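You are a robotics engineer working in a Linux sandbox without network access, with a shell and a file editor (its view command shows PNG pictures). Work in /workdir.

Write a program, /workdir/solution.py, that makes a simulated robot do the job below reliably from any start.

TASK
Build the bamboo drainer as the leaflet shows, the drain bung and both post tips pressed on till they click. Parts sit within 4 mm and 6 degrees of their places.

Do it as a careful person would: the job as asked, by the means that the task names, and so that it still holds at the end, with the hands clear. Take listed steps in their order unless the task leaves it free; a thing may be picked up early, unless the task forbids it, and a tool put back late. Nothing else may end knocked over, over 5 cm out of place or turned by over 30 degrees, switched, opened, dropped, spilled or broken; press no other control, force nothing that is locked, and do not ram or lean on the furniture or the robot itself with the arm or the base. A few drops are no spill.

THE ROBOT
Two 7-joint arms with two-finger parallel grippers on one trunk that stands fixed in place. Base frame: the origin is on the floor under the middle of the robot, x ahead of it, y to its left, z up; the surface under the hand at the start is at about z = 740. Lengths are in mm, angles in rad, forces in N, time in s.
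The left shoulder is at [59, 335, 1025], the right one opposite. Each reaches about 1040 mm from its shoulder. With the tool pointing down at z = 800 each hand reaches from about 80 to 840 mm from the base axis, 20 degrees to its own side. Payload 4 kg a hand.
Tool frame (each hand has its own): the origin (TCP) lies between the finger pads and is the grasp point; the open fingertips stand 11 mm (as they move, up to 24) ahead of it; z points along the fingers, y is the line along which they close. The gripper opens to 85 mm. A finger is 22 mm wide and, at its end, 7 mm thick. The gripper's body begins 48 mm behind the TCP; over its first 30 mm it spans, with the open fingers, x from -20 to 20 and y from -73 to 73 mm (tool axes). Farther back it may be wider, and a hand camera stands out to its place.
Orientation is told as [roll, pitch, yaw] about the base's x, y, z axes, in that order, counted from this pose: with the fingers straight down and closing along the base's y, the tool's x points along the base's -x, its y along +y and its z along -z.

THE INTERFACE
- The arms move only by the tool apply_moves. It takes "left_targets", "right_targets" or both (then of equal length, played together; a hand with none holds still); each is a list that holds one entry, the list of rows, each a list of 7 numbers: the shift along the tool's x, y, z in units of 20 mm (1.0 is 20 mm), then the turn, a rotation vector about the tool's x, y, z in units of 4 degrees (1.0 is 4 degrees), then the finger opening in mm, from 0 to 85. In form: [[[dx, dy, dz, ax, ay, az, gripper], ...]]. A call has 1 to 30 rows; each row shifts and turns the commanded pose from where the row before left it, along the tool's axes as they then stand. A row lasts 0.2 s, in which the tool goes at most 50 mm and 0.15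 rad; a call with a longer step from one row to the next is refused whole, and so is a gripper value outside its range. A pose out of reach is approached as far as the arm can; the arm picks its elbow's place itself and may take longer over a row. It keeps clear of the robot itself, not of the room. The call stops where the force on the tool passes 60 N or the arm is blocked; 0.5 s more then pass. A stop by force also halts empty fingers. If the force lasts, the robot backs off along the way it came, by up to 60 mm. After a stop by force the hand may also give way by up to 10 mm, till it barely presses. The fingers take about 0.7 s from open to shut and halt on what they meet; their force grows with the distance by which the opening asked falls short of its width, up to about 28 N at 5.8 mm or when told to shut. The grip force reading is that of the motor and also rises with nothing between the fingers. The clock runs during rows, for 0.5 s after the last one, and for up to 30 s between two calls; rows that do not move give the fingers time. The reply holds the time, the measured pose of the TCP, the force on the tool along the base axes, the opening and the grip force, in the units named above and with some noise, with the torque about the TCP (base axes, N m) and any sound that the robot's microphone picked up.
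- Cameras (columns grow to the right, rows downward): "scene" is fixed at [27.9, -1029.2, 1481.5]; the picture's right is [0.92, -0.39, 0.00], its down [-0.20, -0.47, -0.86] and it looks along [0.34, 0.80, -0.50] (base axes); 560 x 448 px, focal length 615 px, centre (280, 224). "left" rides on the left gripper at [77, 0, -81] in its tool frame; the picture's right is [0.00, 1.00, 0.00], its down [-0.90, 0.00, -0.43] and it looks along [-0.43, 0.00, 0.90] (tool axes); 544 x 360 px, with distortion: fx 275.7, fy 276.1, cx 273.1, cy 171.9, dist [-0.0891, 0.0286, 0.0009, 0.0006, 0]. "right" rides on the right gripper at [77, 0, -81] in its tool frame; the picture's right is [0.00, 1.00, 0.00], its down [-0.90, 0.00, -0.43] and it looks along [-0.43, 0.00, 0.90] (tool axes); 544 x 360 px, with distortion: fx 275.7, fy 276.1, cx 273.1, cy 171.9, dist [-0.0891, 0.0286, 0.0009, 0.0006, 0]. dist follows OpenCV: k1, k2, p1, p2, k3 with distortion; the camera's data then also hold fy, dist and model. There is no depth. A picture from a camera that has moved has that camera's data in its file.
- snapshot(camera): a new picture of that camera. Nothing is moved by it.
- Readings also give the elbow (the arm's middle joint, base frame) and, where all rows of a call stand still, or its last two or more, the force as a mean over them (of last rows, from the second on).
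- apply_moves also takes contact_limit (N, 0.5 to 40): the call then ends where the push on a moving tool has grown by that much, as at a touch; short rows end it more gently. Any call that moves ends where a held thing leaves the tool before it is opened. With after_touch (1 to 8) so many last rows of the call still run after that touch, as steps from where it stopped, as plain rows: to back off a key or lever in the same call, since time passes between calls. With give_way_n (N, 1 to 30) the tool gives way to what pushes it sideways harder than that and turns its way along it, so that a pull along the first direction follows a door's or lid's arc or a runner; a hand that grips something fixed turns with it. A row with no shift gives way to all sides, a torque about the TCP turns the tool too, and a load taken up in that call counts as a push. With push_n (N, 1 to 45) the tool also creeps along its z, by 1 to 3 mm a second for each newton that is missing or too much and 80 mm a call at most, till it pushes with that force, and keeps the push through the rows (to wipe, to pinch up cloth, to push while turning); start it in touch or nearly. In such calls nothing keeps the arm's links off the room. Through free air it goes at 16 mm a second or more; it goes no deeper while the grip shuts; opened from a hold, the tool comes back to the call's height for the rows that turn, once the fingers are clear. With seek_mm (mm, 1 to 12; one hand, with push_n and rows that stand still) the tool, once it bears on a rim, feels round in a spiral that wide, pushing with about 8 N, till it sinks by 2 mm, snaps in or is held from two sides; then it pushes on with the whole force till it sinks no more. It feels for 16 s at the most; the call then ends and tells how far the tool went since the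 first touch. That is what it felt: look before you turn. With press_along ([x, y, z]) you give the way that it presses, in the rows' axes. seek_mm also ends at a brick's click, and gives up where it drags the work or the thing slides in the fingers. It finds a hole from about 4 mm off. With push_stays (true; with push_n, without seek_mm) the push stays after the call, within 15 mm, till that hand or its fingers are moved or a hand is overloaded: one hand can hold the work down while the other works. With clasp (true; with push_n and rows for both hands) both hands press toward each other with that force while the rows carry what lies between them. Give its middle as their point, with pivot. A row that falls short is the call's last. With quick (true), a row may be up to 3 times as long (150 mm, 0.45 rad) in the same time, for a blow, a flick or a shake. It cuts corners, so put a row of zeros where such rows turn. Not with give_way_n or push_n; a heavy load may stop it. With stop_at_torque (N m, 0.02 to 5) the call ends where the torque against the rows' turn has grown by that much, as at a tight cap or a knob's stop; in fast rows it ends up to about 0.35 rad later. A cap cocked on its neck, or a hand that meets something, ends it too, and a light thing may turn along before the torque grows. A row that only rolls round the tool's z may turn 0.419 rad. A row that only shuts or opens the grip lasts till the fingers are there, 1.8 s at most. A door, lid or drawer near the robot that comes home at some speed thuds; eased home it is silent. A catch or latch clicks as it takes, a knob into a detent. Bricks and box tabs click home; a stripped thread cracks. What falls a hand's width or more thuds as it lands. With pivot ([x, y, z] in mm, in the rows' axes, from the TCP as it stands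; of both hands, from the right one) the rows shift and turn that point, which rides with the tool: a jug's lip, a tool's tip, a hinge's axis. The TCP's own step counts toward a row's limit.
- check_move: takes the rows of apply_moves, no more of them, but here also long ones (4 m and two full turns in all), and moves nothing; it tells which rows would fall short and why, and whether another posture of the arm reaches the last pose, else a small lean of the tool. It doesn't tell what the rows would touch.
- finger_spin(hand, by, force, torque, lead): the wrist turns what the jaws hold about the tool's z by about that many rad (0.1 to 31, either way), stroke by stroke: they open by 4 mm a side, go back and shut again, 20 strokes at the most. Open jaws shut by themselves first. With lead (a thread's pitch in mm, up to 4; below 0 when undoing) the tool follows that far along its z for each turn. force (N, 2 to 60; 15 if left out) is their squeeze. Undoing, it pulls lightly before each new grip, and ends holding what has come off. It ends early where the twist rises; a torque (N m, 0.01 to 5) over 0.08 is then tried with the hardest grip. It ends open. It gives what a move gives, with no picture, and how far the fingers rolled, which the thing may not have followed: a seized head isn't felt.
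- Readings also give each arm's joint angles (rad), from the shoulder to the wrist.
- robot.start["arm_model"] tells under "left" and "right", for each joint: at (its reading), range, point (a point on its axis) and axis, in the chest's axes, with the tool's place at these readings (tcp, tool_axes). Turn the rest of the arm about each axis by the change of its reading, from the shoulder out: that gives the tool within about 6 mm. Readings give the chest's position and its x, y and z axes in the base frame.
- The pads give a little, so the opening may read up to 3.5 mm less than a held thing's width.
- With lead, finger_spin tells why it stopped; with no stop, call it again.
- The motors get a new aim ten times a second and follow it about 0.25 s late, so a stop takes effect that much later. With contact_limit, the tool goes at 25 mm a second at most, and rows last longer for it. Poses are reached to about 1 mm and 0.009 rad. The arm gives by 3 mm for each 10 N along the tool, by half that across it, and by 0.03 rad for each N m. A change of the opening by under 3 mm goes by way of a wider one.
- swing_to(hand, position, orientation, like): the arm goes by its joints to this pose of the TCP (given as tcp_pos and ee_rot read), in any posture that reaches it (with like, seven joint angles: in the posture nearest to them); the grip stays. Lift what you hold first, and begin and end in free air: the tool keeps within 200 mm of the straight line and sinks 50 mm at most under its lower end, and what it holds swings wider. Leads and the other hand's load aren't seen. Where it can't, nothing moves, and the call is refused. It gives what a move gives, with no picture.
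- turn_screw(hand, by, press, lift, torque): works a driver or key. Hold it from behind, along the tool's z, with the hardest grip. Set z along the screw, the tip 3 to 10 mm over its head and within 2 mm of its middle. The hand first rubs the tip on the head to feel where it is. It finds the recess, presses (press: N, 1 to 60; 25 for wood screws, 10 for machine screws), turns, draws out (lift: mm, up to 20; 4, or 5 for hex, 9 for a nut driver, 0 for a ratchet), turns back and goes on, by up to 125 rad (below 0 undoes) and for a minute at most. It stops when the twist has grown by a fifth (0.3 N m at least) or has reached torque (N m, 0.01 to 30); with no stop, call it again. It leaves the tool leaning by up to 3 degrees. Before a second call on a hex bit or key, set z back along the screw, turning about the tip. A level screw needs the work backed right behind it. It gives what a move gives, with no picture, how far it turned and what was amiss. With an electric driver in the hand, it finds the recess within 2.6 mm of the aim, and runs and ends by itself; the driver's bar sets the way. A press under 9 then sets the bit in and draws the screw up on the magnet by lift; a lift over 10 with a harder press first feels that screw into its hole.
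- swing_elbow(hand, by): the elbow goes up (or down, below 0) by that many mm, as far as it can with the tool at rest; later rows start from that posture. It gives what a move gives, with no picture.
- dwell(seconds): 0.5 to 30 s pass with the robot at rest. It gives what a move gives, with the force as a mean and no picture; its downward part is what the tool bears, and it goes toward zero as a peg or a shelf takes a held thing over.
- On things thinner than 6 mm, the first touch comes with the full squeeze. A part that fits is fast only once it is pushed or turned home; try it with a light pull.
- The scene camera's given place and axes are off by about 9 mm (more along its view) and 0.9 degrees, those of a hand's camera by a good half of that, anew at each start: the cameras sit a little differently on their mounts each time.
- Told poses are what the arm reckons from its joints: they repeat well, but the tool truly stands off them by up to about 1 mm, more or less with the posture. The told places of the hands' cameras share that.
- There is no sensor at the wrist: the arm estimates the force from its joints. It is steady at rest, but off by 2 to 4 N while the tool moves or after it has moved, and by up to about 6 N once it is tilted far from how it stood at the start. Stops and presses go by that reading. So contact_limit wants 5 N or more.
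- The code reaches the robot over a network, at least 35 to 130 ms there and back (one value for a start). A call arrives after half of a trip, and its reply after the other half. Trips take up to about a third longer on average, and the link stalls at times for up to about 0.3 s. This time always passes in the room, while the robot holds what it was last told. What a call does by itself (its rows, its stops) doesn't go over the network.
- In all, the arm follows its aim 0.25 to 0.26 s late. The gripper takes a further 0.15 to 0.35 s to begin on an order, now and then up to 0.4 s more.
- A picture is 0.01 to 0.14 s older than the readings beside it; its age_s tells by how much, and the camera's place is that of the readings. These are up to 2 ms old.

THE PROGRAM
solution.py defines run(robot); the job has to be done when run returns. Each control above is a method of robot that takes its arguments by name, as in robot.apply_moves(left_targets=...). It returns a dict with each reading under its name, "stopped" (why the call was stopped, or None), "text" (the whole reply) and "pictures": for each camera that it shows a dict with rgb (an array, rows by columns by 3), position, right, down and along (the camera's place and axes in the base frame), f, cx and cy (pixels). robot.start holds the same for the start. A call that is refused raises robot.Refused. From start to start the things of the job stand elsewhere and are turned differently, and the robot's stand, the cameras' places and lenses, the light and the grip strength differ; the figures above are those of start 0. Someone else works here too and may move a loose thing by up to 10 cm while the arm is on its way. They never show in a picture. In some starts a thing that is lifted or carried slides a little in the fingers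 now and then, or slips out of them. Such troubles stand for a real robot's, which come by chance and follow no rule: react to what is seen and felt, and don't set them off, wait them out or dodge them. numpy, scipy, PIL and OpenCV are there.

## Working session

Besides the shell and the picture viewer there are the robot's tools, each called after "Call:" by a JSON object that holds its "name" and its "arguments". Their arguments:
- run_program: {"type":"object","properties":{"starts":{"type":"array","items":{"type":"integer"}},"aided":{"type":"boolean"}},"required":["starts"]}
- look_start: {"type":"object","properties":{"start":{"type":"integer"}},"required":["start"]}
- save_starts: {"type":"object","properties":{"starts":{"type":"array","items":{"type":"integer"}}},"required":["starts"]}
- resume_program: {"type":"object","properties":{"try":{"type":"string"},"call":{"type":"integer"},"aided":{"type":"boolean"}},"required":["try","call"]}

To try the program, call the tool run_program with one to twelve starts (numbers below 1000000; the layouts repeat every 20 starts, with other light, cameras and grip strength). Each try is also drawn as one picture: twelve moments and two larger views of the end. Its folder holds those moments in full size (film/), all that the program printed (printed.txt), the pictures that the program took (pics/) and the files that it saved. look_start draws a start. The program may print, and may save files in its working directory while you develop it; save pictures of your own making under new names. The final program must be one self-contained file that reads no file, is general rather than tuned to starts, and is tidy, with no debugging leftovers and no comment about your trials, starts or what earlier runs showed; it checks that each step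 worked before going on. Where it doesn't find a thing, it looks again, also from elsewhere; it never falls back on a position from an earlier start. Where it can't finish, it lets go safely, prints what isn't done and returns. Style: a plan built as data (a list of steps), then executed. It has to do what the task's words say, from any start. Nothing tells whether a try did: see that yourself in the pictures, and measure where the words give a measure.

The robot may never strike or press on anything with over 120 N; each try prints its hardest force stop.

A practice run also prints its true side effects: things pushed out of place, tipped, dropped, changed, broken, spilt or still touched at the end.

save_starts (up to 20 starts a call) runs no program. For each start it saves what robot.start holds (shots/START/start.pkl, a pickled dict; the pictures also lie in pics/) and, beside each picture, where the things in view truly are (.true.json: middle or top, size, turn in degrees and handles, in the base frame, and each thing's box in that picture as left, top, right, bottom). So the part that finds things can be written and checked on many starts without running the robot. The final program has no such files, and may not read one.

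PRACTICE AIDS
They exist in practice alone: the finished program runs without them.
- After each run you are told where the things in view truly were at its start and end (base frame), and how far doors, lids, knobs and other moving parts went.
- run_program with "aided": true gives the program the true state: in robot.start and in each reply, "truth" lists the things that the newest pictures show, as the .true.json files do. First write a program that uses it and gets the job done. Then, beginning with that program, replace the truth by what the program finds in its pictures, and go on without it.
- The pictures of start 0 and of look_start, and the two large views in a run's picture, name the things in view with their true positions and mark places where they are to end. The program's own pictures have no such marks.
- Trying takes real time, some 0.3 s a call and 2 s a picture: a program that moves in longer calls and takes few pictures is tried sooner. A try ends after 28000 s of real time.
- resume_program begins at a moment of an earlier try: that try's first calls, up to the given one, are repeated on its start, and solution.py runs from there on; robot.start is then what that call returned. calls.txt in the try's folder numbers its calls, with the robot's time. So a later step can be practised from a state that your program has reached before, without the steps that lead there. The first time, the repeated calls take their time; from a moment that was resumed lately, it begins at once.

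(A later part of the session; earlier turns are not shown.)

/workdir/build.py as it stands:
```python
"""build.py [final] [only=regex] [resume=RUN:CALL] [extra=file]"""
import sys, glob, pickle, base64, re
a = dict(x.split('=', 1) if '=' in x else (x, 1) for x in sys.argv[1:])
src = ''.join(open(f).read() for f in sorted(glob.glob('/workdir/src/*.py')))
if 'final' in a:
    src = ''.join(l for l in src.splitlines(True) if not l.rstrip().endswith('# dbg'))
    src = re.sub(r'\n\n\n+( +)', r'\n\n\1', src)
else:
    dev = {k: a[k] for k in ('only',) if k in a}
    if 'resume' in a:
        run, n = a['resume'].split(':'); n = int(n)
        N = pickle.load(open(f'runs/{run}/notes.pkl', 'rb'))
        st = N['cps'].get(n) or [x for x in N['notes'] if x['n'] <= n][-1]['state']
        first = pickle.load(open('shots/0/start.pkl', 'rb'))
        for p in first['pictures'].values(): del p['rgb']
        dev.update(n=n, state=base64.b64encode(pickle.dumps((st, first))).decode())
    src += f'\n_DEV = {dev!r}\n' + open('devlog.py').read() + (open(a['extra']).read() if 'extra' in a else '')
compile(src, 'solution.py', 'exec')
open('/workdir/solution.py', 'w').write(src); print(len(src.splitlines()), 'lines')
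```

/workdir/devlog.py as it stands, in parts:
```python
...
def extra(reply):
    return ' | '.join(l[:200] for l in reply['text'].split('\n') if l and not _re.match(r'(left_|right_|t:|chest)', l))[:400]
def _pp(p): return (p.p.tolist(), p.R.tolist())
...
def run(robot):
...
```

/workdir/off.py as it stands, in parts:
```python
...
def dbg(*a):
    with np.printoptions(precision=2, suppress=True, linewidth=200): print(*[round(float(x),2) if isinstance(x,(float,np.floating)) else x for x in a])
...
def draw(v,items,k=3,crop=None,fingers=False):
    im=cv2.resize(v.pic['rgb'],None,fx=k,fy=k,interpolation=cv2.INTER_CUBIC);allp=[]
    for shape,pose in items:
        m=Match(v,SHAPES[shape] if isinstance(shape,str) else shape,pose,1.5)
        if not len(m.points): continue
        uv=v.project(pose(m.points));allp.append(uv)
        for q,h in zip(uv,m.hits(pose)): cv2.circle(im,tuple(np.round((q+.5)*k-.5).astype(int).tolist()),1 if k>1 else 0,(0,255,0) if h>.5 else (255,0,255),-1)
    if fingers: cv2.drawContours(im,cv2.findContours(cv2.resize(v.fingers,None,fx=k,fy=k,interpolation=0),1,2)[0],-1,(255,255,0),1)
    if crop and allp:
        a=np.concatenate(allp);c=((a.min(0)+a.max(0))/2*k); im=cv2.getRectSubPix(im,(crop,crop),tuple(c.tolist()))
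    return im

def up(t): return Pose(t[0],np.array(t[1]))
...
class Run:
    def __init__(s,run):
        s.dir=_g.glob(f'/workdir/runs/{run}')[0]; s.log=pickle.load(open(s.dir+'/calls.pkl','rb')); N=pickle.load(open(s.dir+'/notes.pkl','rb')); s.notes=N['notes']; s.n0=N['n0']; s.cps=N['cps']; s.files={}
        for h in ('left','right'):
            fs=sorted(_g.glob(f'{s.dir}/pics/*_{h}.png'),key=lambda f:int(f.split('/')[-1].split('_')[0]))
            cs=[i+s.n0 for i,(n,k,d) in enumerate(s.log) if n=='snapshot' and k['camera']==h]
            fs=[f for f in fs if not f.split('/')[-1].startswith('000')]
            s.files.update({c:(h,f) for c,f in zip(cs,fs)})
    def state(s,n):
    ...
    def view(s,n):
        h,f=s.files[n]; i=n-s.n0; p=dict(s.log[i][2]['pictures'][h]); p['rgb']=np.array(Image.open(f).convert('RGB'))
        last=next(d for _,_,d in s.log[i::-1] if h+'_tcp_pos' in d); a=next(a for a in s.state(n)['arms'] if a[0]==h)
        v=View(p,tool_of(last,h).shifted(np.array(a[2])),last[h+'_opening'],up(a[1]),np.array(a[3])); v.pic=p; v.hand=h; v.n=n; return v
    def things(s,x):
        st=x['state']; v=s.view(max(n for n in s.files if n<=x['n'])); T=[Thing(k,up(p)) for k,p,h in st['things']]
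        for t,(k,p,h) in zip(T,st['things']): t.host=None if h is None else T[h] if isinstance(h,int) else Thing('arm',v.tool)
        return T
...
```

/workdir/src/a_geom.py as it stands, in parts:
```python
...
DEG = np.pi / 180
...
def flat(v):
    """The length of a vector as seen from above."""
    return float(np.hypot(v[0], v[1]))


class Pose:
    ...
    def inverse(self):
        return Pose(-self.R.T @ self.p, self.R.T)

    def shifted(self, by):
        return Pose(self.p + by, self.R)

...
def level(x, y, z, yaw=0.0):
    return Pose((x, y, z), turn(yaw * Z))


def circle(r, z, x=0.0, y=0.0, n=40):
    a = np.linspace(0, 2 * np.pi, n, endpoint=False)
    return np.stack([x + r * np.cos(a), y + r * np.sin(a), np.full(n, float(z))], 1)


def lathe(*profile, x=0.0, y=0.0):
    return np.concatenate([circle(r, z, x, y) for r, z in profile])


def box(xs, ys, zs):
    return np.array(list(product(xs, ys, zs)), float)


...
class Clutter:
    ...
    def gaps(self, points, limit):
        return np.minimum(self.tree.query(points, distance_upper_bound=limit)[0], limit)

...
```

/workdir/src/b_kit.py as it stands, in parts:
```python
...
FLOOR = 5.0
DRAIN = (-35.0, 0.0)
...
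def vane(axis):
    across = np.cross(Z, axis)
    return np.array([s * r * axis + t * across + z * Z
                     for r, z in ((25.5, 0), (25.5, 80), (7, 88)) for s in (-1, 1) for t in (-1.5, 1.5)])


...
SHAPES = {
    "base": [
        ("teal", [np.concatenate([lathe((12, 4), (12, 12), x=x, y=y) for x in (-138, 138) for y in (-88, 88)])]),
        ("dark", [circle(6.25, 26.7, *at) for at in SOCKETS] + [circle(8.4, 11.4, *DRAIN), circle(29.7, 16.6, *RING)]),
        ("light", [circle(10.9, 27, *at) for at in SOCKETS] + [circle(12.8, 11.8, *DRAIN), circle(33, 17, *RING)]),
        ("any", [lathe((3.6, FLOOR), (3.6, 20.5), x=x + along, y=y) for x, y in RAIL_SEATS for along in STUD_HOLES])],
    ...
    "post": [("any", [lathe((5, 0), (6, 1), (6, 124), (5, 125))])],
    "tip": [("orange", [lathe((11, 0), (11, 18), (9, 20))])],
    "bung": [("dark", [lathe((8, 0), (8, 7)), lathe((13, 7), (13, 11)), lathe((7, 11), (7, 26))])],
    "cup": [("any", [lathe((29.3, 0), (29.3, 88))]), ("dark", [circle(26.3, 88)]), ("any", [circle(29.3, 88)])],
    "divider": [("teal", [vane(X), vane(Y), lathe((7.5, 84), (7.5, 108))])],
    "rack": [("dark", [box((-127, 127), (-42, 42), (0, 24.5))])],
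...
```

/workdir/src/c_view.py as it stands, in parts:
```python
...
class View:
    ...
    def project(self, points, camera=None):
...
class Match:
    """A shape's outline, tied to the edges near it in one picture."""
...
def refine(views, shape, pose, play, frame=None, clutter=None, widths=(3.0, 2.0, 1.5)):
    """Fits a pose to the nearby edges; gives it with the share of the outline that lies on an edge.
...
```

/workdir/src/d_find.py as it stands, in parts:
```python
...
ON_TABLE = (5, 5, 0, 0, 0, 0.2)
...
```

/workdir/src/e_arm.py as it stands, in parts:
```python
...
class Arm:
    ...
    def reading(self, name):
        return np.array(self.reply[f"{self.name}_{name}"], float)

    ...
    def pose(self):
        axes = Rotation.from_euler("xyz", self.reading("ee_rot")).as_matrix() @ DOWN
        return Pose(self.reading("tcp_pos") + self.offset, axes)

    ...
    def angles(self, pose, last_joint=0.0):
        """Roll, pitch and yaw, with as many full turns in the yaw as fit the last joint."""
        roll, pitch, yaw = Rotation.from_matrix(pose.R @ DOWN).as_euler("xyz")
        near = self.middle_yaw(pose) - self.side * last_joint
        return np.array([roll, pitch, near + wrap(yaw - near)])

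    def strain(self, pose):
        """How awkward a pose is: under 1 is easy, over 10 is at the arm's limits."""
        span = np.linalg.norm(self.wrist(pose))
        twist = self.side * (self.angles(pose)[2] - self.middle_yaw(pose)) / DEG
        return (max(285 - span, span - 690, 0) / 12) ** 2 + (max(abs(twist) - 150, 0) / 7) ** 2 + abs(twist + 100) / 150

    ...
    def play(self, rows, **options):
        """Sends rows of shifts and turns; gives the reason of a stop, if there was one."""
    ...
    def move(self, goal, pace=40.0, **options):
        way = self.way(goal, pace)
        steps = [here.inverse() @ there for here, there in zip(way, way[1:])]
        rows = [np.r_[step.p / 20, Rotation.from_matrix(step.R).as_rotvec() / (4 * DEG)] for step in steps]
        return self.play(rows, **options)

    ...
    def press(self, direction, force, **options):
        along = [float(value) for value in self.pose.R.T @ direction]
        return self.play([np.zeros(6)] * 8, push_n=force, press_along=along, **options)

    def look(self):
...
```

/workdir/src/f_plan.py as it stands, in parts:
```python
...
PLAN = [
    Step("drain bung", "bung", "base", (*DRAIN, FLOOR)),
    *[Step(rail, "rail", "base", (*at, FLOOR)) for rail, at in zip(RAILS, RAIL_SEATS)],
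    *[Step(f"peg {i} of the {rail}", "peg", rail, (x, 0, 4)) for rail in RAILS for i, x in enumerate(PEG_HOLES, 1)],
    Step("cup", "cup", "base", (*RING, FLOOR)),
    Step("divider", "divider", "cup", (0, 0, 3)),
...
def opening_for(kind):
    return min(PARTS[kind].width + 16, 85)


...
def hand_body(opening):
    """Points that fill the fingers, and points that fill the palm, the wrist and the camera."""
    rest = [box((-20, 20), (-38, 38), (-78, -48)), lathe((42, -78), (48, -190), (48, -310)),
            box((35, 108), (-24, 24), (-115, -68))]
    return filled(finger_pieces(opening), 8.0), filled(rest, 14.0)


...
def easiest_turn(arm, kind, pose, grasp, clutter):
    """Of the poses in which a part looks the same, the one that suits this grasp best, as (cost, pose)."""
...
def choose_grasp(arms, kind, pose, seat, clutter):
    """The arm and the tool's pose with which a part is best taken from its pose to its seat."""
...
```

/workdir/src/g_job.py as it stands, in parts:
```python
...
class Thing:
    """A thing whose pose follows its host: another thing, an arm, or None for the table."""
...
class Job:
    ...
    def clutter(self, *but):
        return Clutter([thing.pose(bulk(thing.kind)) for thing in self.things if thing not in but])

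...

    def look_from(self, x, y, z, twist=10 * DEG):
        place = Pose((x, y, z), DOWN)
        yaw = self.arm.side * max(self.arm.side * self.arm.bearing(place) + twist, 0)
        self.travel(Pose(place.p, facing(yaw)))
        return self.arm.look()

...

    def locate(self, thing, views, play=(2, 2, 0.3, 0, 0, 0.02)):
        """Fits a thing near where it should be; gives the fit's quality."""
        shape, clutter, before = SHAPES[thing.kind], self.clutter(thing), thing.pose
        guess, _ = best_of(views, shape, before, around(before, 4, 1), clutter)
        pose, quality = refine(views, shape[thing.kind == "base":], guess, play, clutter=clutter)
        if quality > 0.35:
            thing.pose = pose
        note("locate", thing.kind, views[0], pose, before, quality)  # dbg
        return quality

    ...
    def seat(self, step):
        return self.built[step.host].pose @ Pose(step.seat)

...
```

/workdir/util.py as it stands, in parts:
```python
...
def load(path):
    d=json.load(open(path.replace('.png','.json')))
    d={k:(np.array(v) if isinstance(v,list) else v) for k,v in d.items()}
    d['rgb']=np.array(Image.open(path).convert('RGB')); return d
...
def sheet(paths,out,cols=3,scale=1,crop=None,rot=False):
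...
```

View /workdir/tmp/a.png

```bash
cd /workdir && ls runs/010_start0/pics/*.png | xargs -n1 basename | tr '\n' ' '; ls runs/009_start0/pics/*.png | xargs -n1 basename | tr '\n' ' '; python - <<'E'
from off import *
r=Run('010*');print({k:v[1][-13:] for k,v in r.files.items()})
r=Run('009*');print({k:v[1][-13:] for k,v in r.files.items()})
E
head -5 runs/010_start0/calls.txt; tail -2 runs/010_start0/calls.txt
```

```text
053_right.png 056_right.png 059_right.png 061_right.png 063_right.png 066_right.png 069_right.png 071_right.png 073_right.png 076_right.png 078_right.png 081_right.png 083_right.png 085_right.png 088_right.png 090_right.png 094_right.png 096_right.png 098_right.png 101_right.png 103_right.png 000_left.png 000_right.png 000_scene.png 004_left.png 006_left.png 008_left.png 011_left.png 014_left.png 016_left.png 019_left.png 021_left.png 023_left.png 026_left.png 030_right.png 033_right.png 035_right.png 037_right.png 040_right.png 042_right.png 045_right.png 047_right.png 049_right.png 052_right.png 055_right.png 064_right.png 070_right.png {45: '053_right.png', 47: '056_right.png', 49: '059_right.png', 51: '061_right.png', 53: '063_right.png', 55: '066_right.png', 57: '069_right.png', 59: '071_right.png', 61: '073_right.png', 63: '076_right.png', 65: '078_right.png', 67: '081_right.png', 69: '083_right.png', 71: '085_right.png', 73: '088_right.png', 76: '090_right.png', 78: '094_right.png', 80: '096_right.png', 82: '098_right.png', 84: '101_right.png'}
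{3: '/004_left.png', 5: '/006_left.png', 7: '/008_left.png', 9: '/011_left.png', 11: '/014_left.png', 13: '/016_left.png', 15: '/019_left.png', 17: '/021_left.png', 19: '/023_left.png', 21: '/026_left.png', 24: '030_right.png', 26: '033_right.png', 28: '035_right.png', 30: '037_right.png', 32: '040_right.png', 34: '042_right.png', 36: '045_right.png', 38: '047_right.png', 40: '049_right.png', 42: '052_right.png', 44: '055_right.png', 52: '064_right.png', 57: '070_right.png'}
1 3.8 s apply_moves
2 6.3 s apply_moves
3 6.4 s snapshot
4 8.3 s apply_moves
5 8.4 s snapshot
84 132.7 s snapshot
85 136.1 s apply_moves
```

```bash
cd /workdir && sed -i "s/for c,f in zip(cs,fs)})/for c,f in zip(cs[::-1],fs[::-1])})/; s/    if crop and allp:/    if crop and not allp: im=cv2.resize(im,(crop,crop))\n    if crop and allp:/" off.py; python - <<'E'
from off import *
r=Run('010*')
ims=[]
for kind,k in (('bung',5),('tip',5),('divider',2),('cup',2)):
    xs=[x for x in r.notes if x['kind']==kind]; vs=[r.view(x['n']) for x in xs]
    p,q=refine(vs,SHAPES[kind],up(xs[0]['pose']),ON_TABLE); print(kind,p.p,q)
    ims+=[draw(v,[(kind,p)],k,290) for v in vs]
sheet(ims,'tmp/a.png',5)
E
```

```text
bung [ 485.66 -332.79  740.  ] 0.695906432748538
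tip [ 411.98 -345.63  740.  ] 0.9482758620689655
divider [ 302.98 -190.67  740.  ] 0.5771758556365967
cup [ 626.54 -312.97  740.  ] 0.6598064303398132
```

View /workdir/tmp/a.png

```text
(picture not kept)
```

```bash
cd /workdir && cat > t_par.py <<'E'
from off import *
def fitpar(name,make,x0,sets,prior=.3):
    """sets: list of (views,pose). shape=make(x); finite-difference on hull vertices"""
    x=np.array(x0,float); poses=[p for v,p in sets]
    for width in (4,3,2,1.5,1.5):
        sh=make(x); V=np.concatenate([p for t,ps in sh for p in ps]); ms=[]
        for j,(vs,_) in enumerate(sets):
            for v in vs:
                m=Match(v,sh,poses[j],width)
                if len(m.points)<20: continue
                # each point lies on a segment between two vertices: find pair
                d=np.linalg.norm(m.points[:,None]-V,axis=2); W=np.zeros((len(m.points),len(V)))
                L=np.linalg.norm(V[:,None]-V,axis=2)
                for i in range(len(d)):
                    e=d[i][:,None]+d[i]-L+1e-4*L; a,b=np.unravel_index(e.argmin(),e.shape); t=d[i,a]/max(L[a,b],1e-9) if a!=b else 0
                    W[i,a]+=1-t; W[i,b]+=t
                ms.append((j,m,W))
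        def res(y):
            V2=np.concatenate([p for t,ps in make(y[:len(x)]) for p in ps]); P=[p@level(d[0],d[1],0,d[2]/100) for p,d in zip(poses,y[len(x):].reshape(-1,3))]; res.P=P
            return np.concatenate([((m.view.project(P[j](W@V2))-m.edges)*m.normals).sum(1)*m.clear for j,m,W in ms]+[(y[:len(x)]-x0)*prior,y[len(x):]*.1])
        r=least_squares(res,np.r_[x,np.zeros(3*len(sets))],loss='cauchy',f_scale=width/4); res(r.x); x=r.x[:len(x)]; poses=res.P
    print(name,x,'res %.2f'%np.median(abs(r.fun[r.fun!=0]))); return x,poses
if __name__=='__main__':
    r=Run('010*'); r9=Run('009*'); far=[r9.view(n) for n in (24,26,28,30,32,34,36,38,40,42)]
    def S(kind):
        xs=[x for x in r.notes if x['kind']==kind]; return [([r.view(x['n']) for x in xs]+far,up(xs[0]['pose']))]
    fitpar('bung rf z0 z1 rk ztop ch',lambda x:[('dark',[lathe((x[0],x[1]),(x[0],x[2])),lathe((x[3],x[2]),(x[3],x[4]-x[5]),(x[3]-x[5],x[4]))])],[12.5,7,10,7,25,1.5],S('bung'))
    fitpar('tip r h ch',lambda x:[('orange',[lathe((x[0]-x[3],0),(x[0],x[3]),(x[0],x[1]-x[2]),(x[0]-x[2],x[1]))])],[11,20,2,.5],S('tip'))
    def vn(ax,x): 
        ac=np.cross(Z,ax); return np.array([s*r*ax+t*ac+z*Z for r,z in ((x[0],0),(x[0],x[1]),(7,x[2])) for s in (-1,1) for t in (-x[3],x[3])])
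    fitpar('divider r z1 z2 t rk top',lambda x:[('teal',[vn(X,x),vn(Y,x),lathe((x[4],84),(x[4],x[5]-1.5),(x[4]-1.5,x[5]))])],[24.5,80,88,1.5,7.5,107],S('divider'))
    fitpar('cup r ri h',lambda x:[('any',[lathe((x[3],0),(x[0],x[2]))]),('dark',[circle(x[1],x[2])])],[29.3,26,88,29.3],S('cup'))
E
python t_par.py; python - <<'E'
import json
seen={}
import glob
for f in glob.glob('/workdir/shots/*/pics/*.true.json'):
    for t in json.load(open(f))['things']: seen.setdefault(t['name'],t)
for k,t in seen.items(): print(k,{a:b for a,b in t.items() if a in('size','foot_top_z')})
import pickle
for n,k,d in pickle.load(open('/workdir/runs/009_start0/calls.pkl','rb')):
    for t in d.get('truth',[]):
        if t['name'] not in seen: seen[t['name']]=t; print(t)
E
```

```text
bung rf z0 z1 rk ztop ch [12.87  7.07  9.15  6.85 25.49  1.29] res 0.30
tip r h ch [10.82 20.18  2.12  0.95] res 0.31
divider r z1 z2 t rk top [ 24.47  80.18  88.18   1.38   7.6  107.66] res 0.21
cup r ri h [28.75 25.55 88.58 28.46] res 0.27
drainer base {'size': [300.0, 200.0, 27.0], 'foot_top_z': [740.0, 767.0]}
bamboo rail {'size': [194.0, 24.0, 22.0], 'foot_top_z': [740.0, 762.0]}
bamboo peg {'size': [12.0, 12.0, 90.0], 'foot_top_z': [745.0, 835.0]}
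glass post {'size': [12.0, 12.0, 125.0], 'foot_top_z': [745.0, 870.0]}
cutlery cup {'size': [59.0, 59.0, 88.0], 'foot_top_z': [740.0, 828.0]}
```

```bash
cd /workdir && python - <<'E'
from t_par import *
r=Run('010*'); r9=Run('009*'); far=[r9.view(n) for n in (24,26,28,30,32,34,36,38,40,42)]
def S(kind):
    xs=[x for x in r.notes if x['kind']==kind]; return [([r.view(x['n']) for x in xs]+far,up(xs[0]['pose']))]
mk=lambda x:[('dark',[lathe((8,0),(8,x[1])),lathe((x[0],x[1]),(x[0],x[2])),lathe((x[3],x[2]),(x[3],x[4]-x[5]),(x[3]-x[5],x[4]))])]
s=S('bung')
for x0 in ([12.5,5,7,7,24,1.5],[13,6,8,7,25,1.5],[13,7,9,7,26,1.5]): x,p=fitpar('bung',mk,x0,s,.1)
x=[12.9,6,8,6.9,25,1.5]
ims=[draw(v,[(mk(x),p[0])],6,260) for v in [s[0][0][i] for i in (0,1,3,12,13)]]
from util import load
fs=sorted(_g.glob('runs/007_start0/pics/*left.png'))[1:] if 0 else []
import glob
for f in sorted(glob.glob('runs/007_start0/pics/*left.png'))[1:5]:
    im=load(f)['rgb']; ims.append(cv2.resize(im[110:240,207:337],(260,260),interpolation=cv2.INTER_CUBIC))
ims.append(cv2.resize(np.array(Image.open('tmp/leaflet.png').convert('RGB'))[115:225,780:890],(260,260),interpolation=cv2.INTER_CUBIC))
sheet(ims,'tmp/a.png',5)
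E
```

```text
bung [12.97  7.4   8.93  6.89 25.81  1.66] res 0.31
bung [12.97  7.4   8.93  6.89 25.98  1.84] res 0.30
bung [12.97  7.4   8.93  6.88 26.16  2.01] res 0.30
```

View /workdir/tmp/a.png

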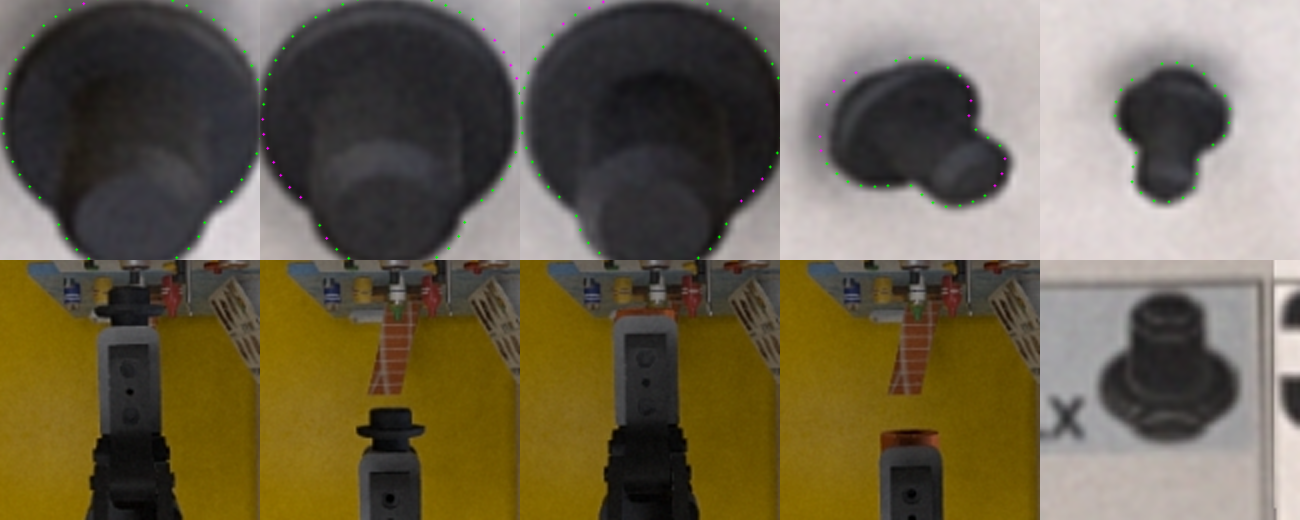

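```bash
cd /workdir && python - <<'E'
import re
def sub(f,a,b):
    s=open(f).read(); assert s.count(a)==1,(f,a,s.count(a)); open(f,'w').write(s.replace(a,b))
open('ed.py','w').write('''def sub(f,a,b):
    f=__import__('glob').glob('/workdir/src/'+f+'*')[0] if len(f)==1 else f
    s=open(f).read(); assert s.count(a)==1,(f,a,s.count(a)); open(f,'w').write(s.replace(a,b))
''')
f='src/b_kit.py'
sub(f,'((25.5, 0), (25.5, 80), (7, 88)) for s in (-1, 1) for t in (-1.5, 1.5)','((24.5, 0), (24.5, 80), (7, 88)) for s in (-1, 1) for t in (-1.4, 1.4)')
sub(f,'lathe((11, 0), (11, 18), (9, 20))','lathe((10.2, 0), (10.9, 0.9), (10.9, 18), (8.8, 20))')
sub(f,'lathe((13, 7), (13, 11)), lathe((7, 11), (7, 26))])]','lathe((13, 7.2), (13, 8.8), (11.5, 10)),\n                       lathe((6.9, 10), (6.9, 24.2), (5.1, 26))])]')
sub(f,'[lathe((29.3, 0), (29.3, 88))]), ("dark", [circle(26.3, 88)]), ("any", [circle(29.3, 88)])','[lathe((28.8, 0), (29, 88))]), ("dark", [circle(25.7, 88)]), ("any", [circle(29, 88)])')
sub(f,'lathe((7.5, 84), (7.5, 108))','lathe((7.6, 84), (7.6, 106.3), (6, 108))')
sub('src/e_arm.py','''        along = [float(value) for value in self.pose.R.T @ direction]
        return self.play([np.zeros(6)] * 8, push_n=force, press_along=along, **options)
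''','''        """Pushes for a moment and eases off again; tells whether a click was heard."""
        along = [float(value) for value in self.pose.R.T @ direction]
        self.play([np.zeros(6)] * 8, push_n=force, press_along=along, **options)
        dbg("   pressed", self.pose.p, self.reading("contact_force"), extra(self.reply))  # dbg
        self.ease()

    def ease(self):
        """Takes back the arm's spring, till the tool hardly presses down."""
        for _ in range(4):
            push = self.reading("contact_force")[2]
            if push < 5:
                break
            self.move(self.pose.shifted(0.36 * push * Z), 5)
            dbg("   eased", self.pose.p, self.reading("contact_force"), extra(self.reply))  # dbg
''')
sub('devlog.py',"r'(left_|right_|t:|chest)'","r'(left[_ ]|right[_ ]|t:|chest|stopped in row.*changed by as much)'")
sub('src/g_job.py','play=(2, 2, 0.3, 0, 0, 0.02)','play=(2, 2, 0, 0, 0, 0.02)')
sub('src/g_job.py','twist=10 * DEG','twist=20 * DEG')
E
cat > t_plan.py <<'E'
from off import *
import cProfile,pstats
class Rb: start=pickle.load(open('shots/0/start.pkl','rb'))
r=Run('009*');st=r.cps[42]
job=Job(Rb)
job.things=[Thing(k,up(p)) for k,p,h in st['things']]
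for t,(k,p,h) in zip(job.things,st['things']): t.host=None if h is None else job.things[h]
job.built['base']=job.things[0]
print([len(x) for x in hand_body(30)],job.clutter().tree.n)
def go():
  for step in PLAN:
    t0=time.time();thing=next(t for t in job.things if t.kind == step.kind and t not in job.built.values())
    arm,tool=choose_grasp(job.arms, thing.kind, thing.pose, job.seat(step), job.clutter(thing))
    if arm is not job.arm: job.arms.reverse()
    thing.host=job.built[step.host];thing.local=Pose(step.seat);job.built[step.name]=thing
    if len(job.built)>int(sys.argv[1]): break
import sys
cProfile.run('go()','/tmp/p');pstats.Stats('/tmp/p').sort_stats('tottime').print_stats(5)
E
python t_plan.py 4 | grep -v '^$' | cut -c1-150
```

```text
[840, 1183] 63915
  grasp bung right 4.34 [ 486.8  -334.58  778.09] [  0.     7.   -65.07]
  grasp rail right 7.17 [373.85 -12.03 768.74] [   0.      0.   -105.17]
  grasp rail right 7.16 [289.41  34.69 768.74] [  0.     0.   -85.65]
  grasp peg right 4.13 [555.28 196.32 831.07] [  0.   -14.    37.84]
Wed Dec 23 15:36:29 2026    /tmp/p
         721003 function calls (712412 primitive calls) in 4.810 seconds
   Ordered by: internal time
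   List reduced from 228 to 5 due to restriction <5>
   ncalls  tottime  percall  cumtime  percall filename:lineno(function)
     3174    4.101    0.001    4.148    0.001 /workdir/src/a_geom.py:102(gaps)
     4260    0.085    0.000    0.315    0.000 /workdir/src/e_arm.py:52(angles)
    24711    0.071    0.000    0.079    0.000 /workdir/src/a_geom.py:48(__call__)
    28860    0.051    0.000    0.051    0.000 {method 'reduce' of 'numpy.ufunc' objects}
```

```bash
cd /workdir && python - <<'E'
from ed import sub
sub('b','''([box((-148, 148), (-98, 98), (FLOOR - 0.5, FLOOR)), lathe((12.8, FLOOR), (12.8, 12), x=DRAIN[0])]
                  + [box((-150''','''([box((-150''')
sub('f','''    room = min(clutter.gaps(tool(fingers), 16).min() / 16, clutter.gaps(tool(rest), 30).min() / 30)
    return 30 * (1 - room) ** 3''','''    rooms = clutter.gaps(tool(fingers), 15).min() / 15, clutter.gaps(tool(rest), 26).min() / 26
    return sum(30 * (1 - room) ** 3 for room in rooms)''')
sub('f','def easiest_turn(arm, kind, pose, grasp, clutter):','def easiest_turn(arm, kind, pose, grasp, clutter, limit=np.inf):')
sub('f','best = (np.inf, pose)','best = (limit, pose)')
sub('f','''easiest_turn(arm, kind, pose, grasp, clutter)
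            cost += taking + easiest_turn(arm, kind, seat, grasp, clutter)[0]''','''easiest_turn(arm, kind, pose, grasp, clutter, lowest - cost)
            cost += taking + easiest_turn(arm, kind, seat, grasp, clutter, lowest - cost - taking + 0.01)[0]''')
sub('f','8 * abs(lean)','12 * abs(lean)')
E
cat > t_plan.py <<'E'
from off import *
import off,sys
off.dbg=lambda *a:None
class Rb: start=pickle.load(open('shots/0/start.pkl','rb'))
F=pickle.load(open('tmp/found.pkl','rb'))
F[0]=([(k,(up(p) if h is None else up(st['things'][h][1])@up(p)).p,(up(p) if h is None else up(st['things'][h][1])@up(p)).R) for st in [Run('009*').cps[42]] for k,p,h in st['things']],)
for s in F:
  job=Job(Rb)
  job.things=[Thing(k,Pose(p,R)) for k,p,R in F[s][0] if (s,k)!=(16,'leaflet')]
  job.built['base']=job.things[0];out=[];t0=time.time()
  for step in PLAN:
    thing=next(t for t in job.things if t.kind == step.kind and t not in job.built.values());cl=job.clutter(thing)
    arm,tool=choose_grasp(job.arms, thing.kind, thing.pose, job.seat(step), cl)[-2:]
    if arm is not job.arm: job.arms.reverse()
    g=thing.pose.inverse()@tool; t2=easiest_turn(arm,thing.kind,job.seat(step),g,cl)[1]@g
    f,r=hand_body(opening_for(thing.kind)); gap=[int(cl.gaps(t(b),40).min()) for t in (tool,t2) for b in (f,r)]
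    a,b=arm.angles(tool)/DEG,arm.angles(t2)/DEG
    out.append(f"{step.kind[:3]}:{arm.name[0]}{a[2]:.0f}>{b[2]:.0f}"+(f"/L{a[1]:.0f}" if abs(a[1])>1 else '')+(f"/o{flat(g.p):.0f}" if flat(g.p)>12 else '')+(str(gap) if min(gap[::2])<9 or min(gap[1::2])<17 else '')+(f"!{max(arm.strain(tool),arm.strain(t2)):.0f}" if max(arm.strain(tool),arm.strain(t2))>3 else ''))
    thing.host=job.built[step.host];thing.local=Pose(step.seat);job.built[step.name]=thing
  print(s,int(time.time()-t0),'s',' '.join(out))
E
python t_plan.py
```

```text
1 2 s bun:r-18>-30 rai:r-83>-90 rai:r-88>-90 peg:l23>15/L-7 peg:l-7>60 peg:l38>60 peg:l23>60 peg:l38>60 peg:l23>15 peg:l38>60 peg:l23>60 peg:l53>60 peg:l38>60 cup:r-51>-45 div:r-50>-45[40, 40, 5, 40] pos:l38>-15/L-7 pos:l53>15 tip:l-15>-30/L-7 tip:r-60>-30
4 2 s bun:r-27>-16 rai:l91>89 rai:l182>89/o60 peg:l29>29/L-7 peg:l-1>59 peg:l44>59 peg:l29>59 peg:l44>59 peg:l29>29 peg:l44>59 peg:l29>59 peg:l59>59 peg:l59>59 cup:r-49>-46 div:r-44>-46[40, 40, 5, 40] pos:l59>14 pos:l59>14 tip:l0>14 tip:l15>14
5 2 s bun:r-45>-30 rai:r-78>-90 rai:r-90>-90[3, 40, 14, 40] peg:l27>15/L-7 peg:l-3>60 peg:l42>60 peg:l27>60 peg:l42>60 peg:l27>15 peg:l42>60 peg:l27>60 peg:l57>60 peg:l57>60 cup:r-15>-45/L-14 div:r-35>-0[40, 40, 6, 40] pos:l42>-0/L-7 pos:l57>15 tip:r-47>-45 tip:r-34>-30
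11 2 s bun:r-41>-15 rai:r-97>-90 rai:r-91>-90 peg:l29>30/L-7 peg:l164>60/L7 peg:l44>60 peg:l29>60 peg:l44>60 peg:l29>15 peg:l44>60 peg:l29>60 peg:r59>-60/L-7 peg:l29>60/L7 cup:l20>45 div:l-17>-0[40, 40, 6, 40] pos:l59>15 pos:l59>15 tip:l31>15 tip:l-3>15
12 2 s bun:r-35>-13 rai:r-83>-88 rai:r-90>-88 peg:r-1>-28 peg:l-1>62 peg:l44>62 peg:l29>62 peg:l44>62 peg:l29>17 peg:l44>62 peg:r14>-58 peg:r59>-58 peg:r14>-58 cup:r-50>-43 div:r-59>-43[40, 40, 5, 40] pos:l59>17 pos:l44>2 tip:l-1>17 tip:l1>2
15 2 s bun:r-5>-17 rai:l89>88/o60[7, 40, 14, 40] rai:l88>88 peg:l5>28 peg:l170>58/L7 peg:l50>58 peg:l35>58 peg:l50>58 peg:l35>28 peg:l50>58 peg:l50>58/L7 peg:r50>-62 peg:l50>58/L14 cup:l24>43 div:l24>-2[40, 40, 6, 40] pos:l65>13 pos:l65>13 tip:r-45>-17 tip:r-26>-17
16 1 s bun:r-26>-16 rai:l89>89[5, 18, 14, 40] rai:l75>89 peg:l13>29 peg:l13>59 peg:l58>59 peg:l43>59 peg:l58>59 peg:l43>29 peg:l58>59 peg:l43>59 peg:l73>59 peg:l58>59 cup:r-39>-46 div:r4>-1[40, 40, 6, 40] pos:l73>14 pos:l73>14 tip:l25>14 tip:r-43>-16
17 1 s bun:r-56>-17 rai:r-87>-92 rai:r-93>-92 peg:l-2>28 peg:l-2>58 peg:l43>58 peg:l28>58 peg:l43>58 peg:l28>13 peg:l43>58 peg:l28>58 peg:l58>58 peg:l43>58 cup:r-40>-47 div:r-37>-47[40, 40, 5, 40] pos:l58>13 pos:l58>13 tip:r-45>-32 tip:r-31>-32
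0 2 s bun:r-65>-28 rai:r-105>-88 rai:r-86>-88 peg:r38>-28/L-14 peg:l173>122/L7 peg:l53>62 peg:l38>62 peg:l53>62 peg:l38>17 peg:l53>62 peg:l38>62 peg:l68>62 peg:l38>62 cup:r-50>-43 div:r-44>-43[40, 40, 5, 40] pos:l53>-28/L-14 pos:l53>-43/L-7 tip:r-30>-43 tip:r-58>-43
```

```bash
cd /workdir && python build.py resume=009_start0:42
```

```text
1062 lines
```

Call:
{"name": "resume_program", "arguments": {"try": "009_start0", "call": 42, "aided": true}}

```text
start 0: the program ran to its end; ended at 634 s after 380 calls; force stops 0; side effects: none; picture: runs/011_start0/film.png
truly, at the start (base frame, mm): drainer base middle [550.0, -83.0, 753.0], turned -88.0 degrees; bamboo rail middle [288.0, 35.0, 751.0], turned -86.0 degrees; bamboo rail middle [372.0, -12.0, 751.0], turned -105.0 degrees; bamboo peg middle [383.0, 218.0, 790.0], turned -82.0 degrees; bamboo peg middle [425.0, 224.0, 790.0], turned -82.0 degrees; bamboo peg middle [466.0, 230.0, 790.0], turned -82.0 degrees; bamboo peg middle [508.0, 235.0, 790.0], turned -82.0 degrees; bamboo peg middle [550.0, 241.0, 790.0], turned -82.0 degrees; bamboo peg middle [389.0, 175.0, 790.0], turned -82.0 degrees; bamboo peg middle [431.0, 180.0, 790.0], turned -82.0 degrees; bamboo peg middle [472.0, 186.0, 790.0], turned -82.0 degrees; bamboo peg middle [514.0, 192.0, 790.0], turned -82.0 degrees; bamboo peg middle [556.0, 198.0, 790.0], turned -82.0 degrees; glass post middle [591.0, 247.0, 807.0], turned -82.0 degrees; glass post middle [597.0, 203.0, 807.0], turned -82.0 degrees; cutlery cup middle [625.0, -313.0, 784.0], turned 163.0 degrees
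truly, at the end (base frame, mm): drainer base middle [553.0, -81.0, 753.0], turned -88.0 degrees; bamboo rail middle [497.0, -49.0, 756.0], turned -88.0 degrees; bamboo rail middle [607.0, -44.0, 756.0], turned -88.0 degrees; bamboo peg middle [494.0, 31.0, 790.0], turned -76.0 degrees; bamboo peg middle [498.0, -49.0, 790.0], turned -73.0 degrees; bamboo peg middle [500.0, -129.0, 790.0], turned -106.0 degrees; bamboo peg middle [605.0, -4.0, 790.0], turned -73.0 degrees; bamboo peg middle [609.0, -84.0, 790.0], turned -132.0 degrees; bamboo peg middle [496.0, -9.0, 790.0], turned -101.0 degrees; bamboo peg middle [499.0, -89.0, 790.0], turned -88.0 degrees; bamboo peg middle [605.0, 36.0, 790.0], turned -88.0 degrees; bamboo peg middle [607.0, -44.0, 790.0], turned -88.0 degrees; bamboo peg middle [610.0, -124.0, 790.0], turned -150.0 degrees; glass post middle [489.0, -192.0, 807.0], turned -165.0 degrees; glass post middle [545.0, -190.0, 807.0], turned -164.0 degrees; cutlery cup middle [613.0, -187.0, 789.0], turned 168.0 degrees
```

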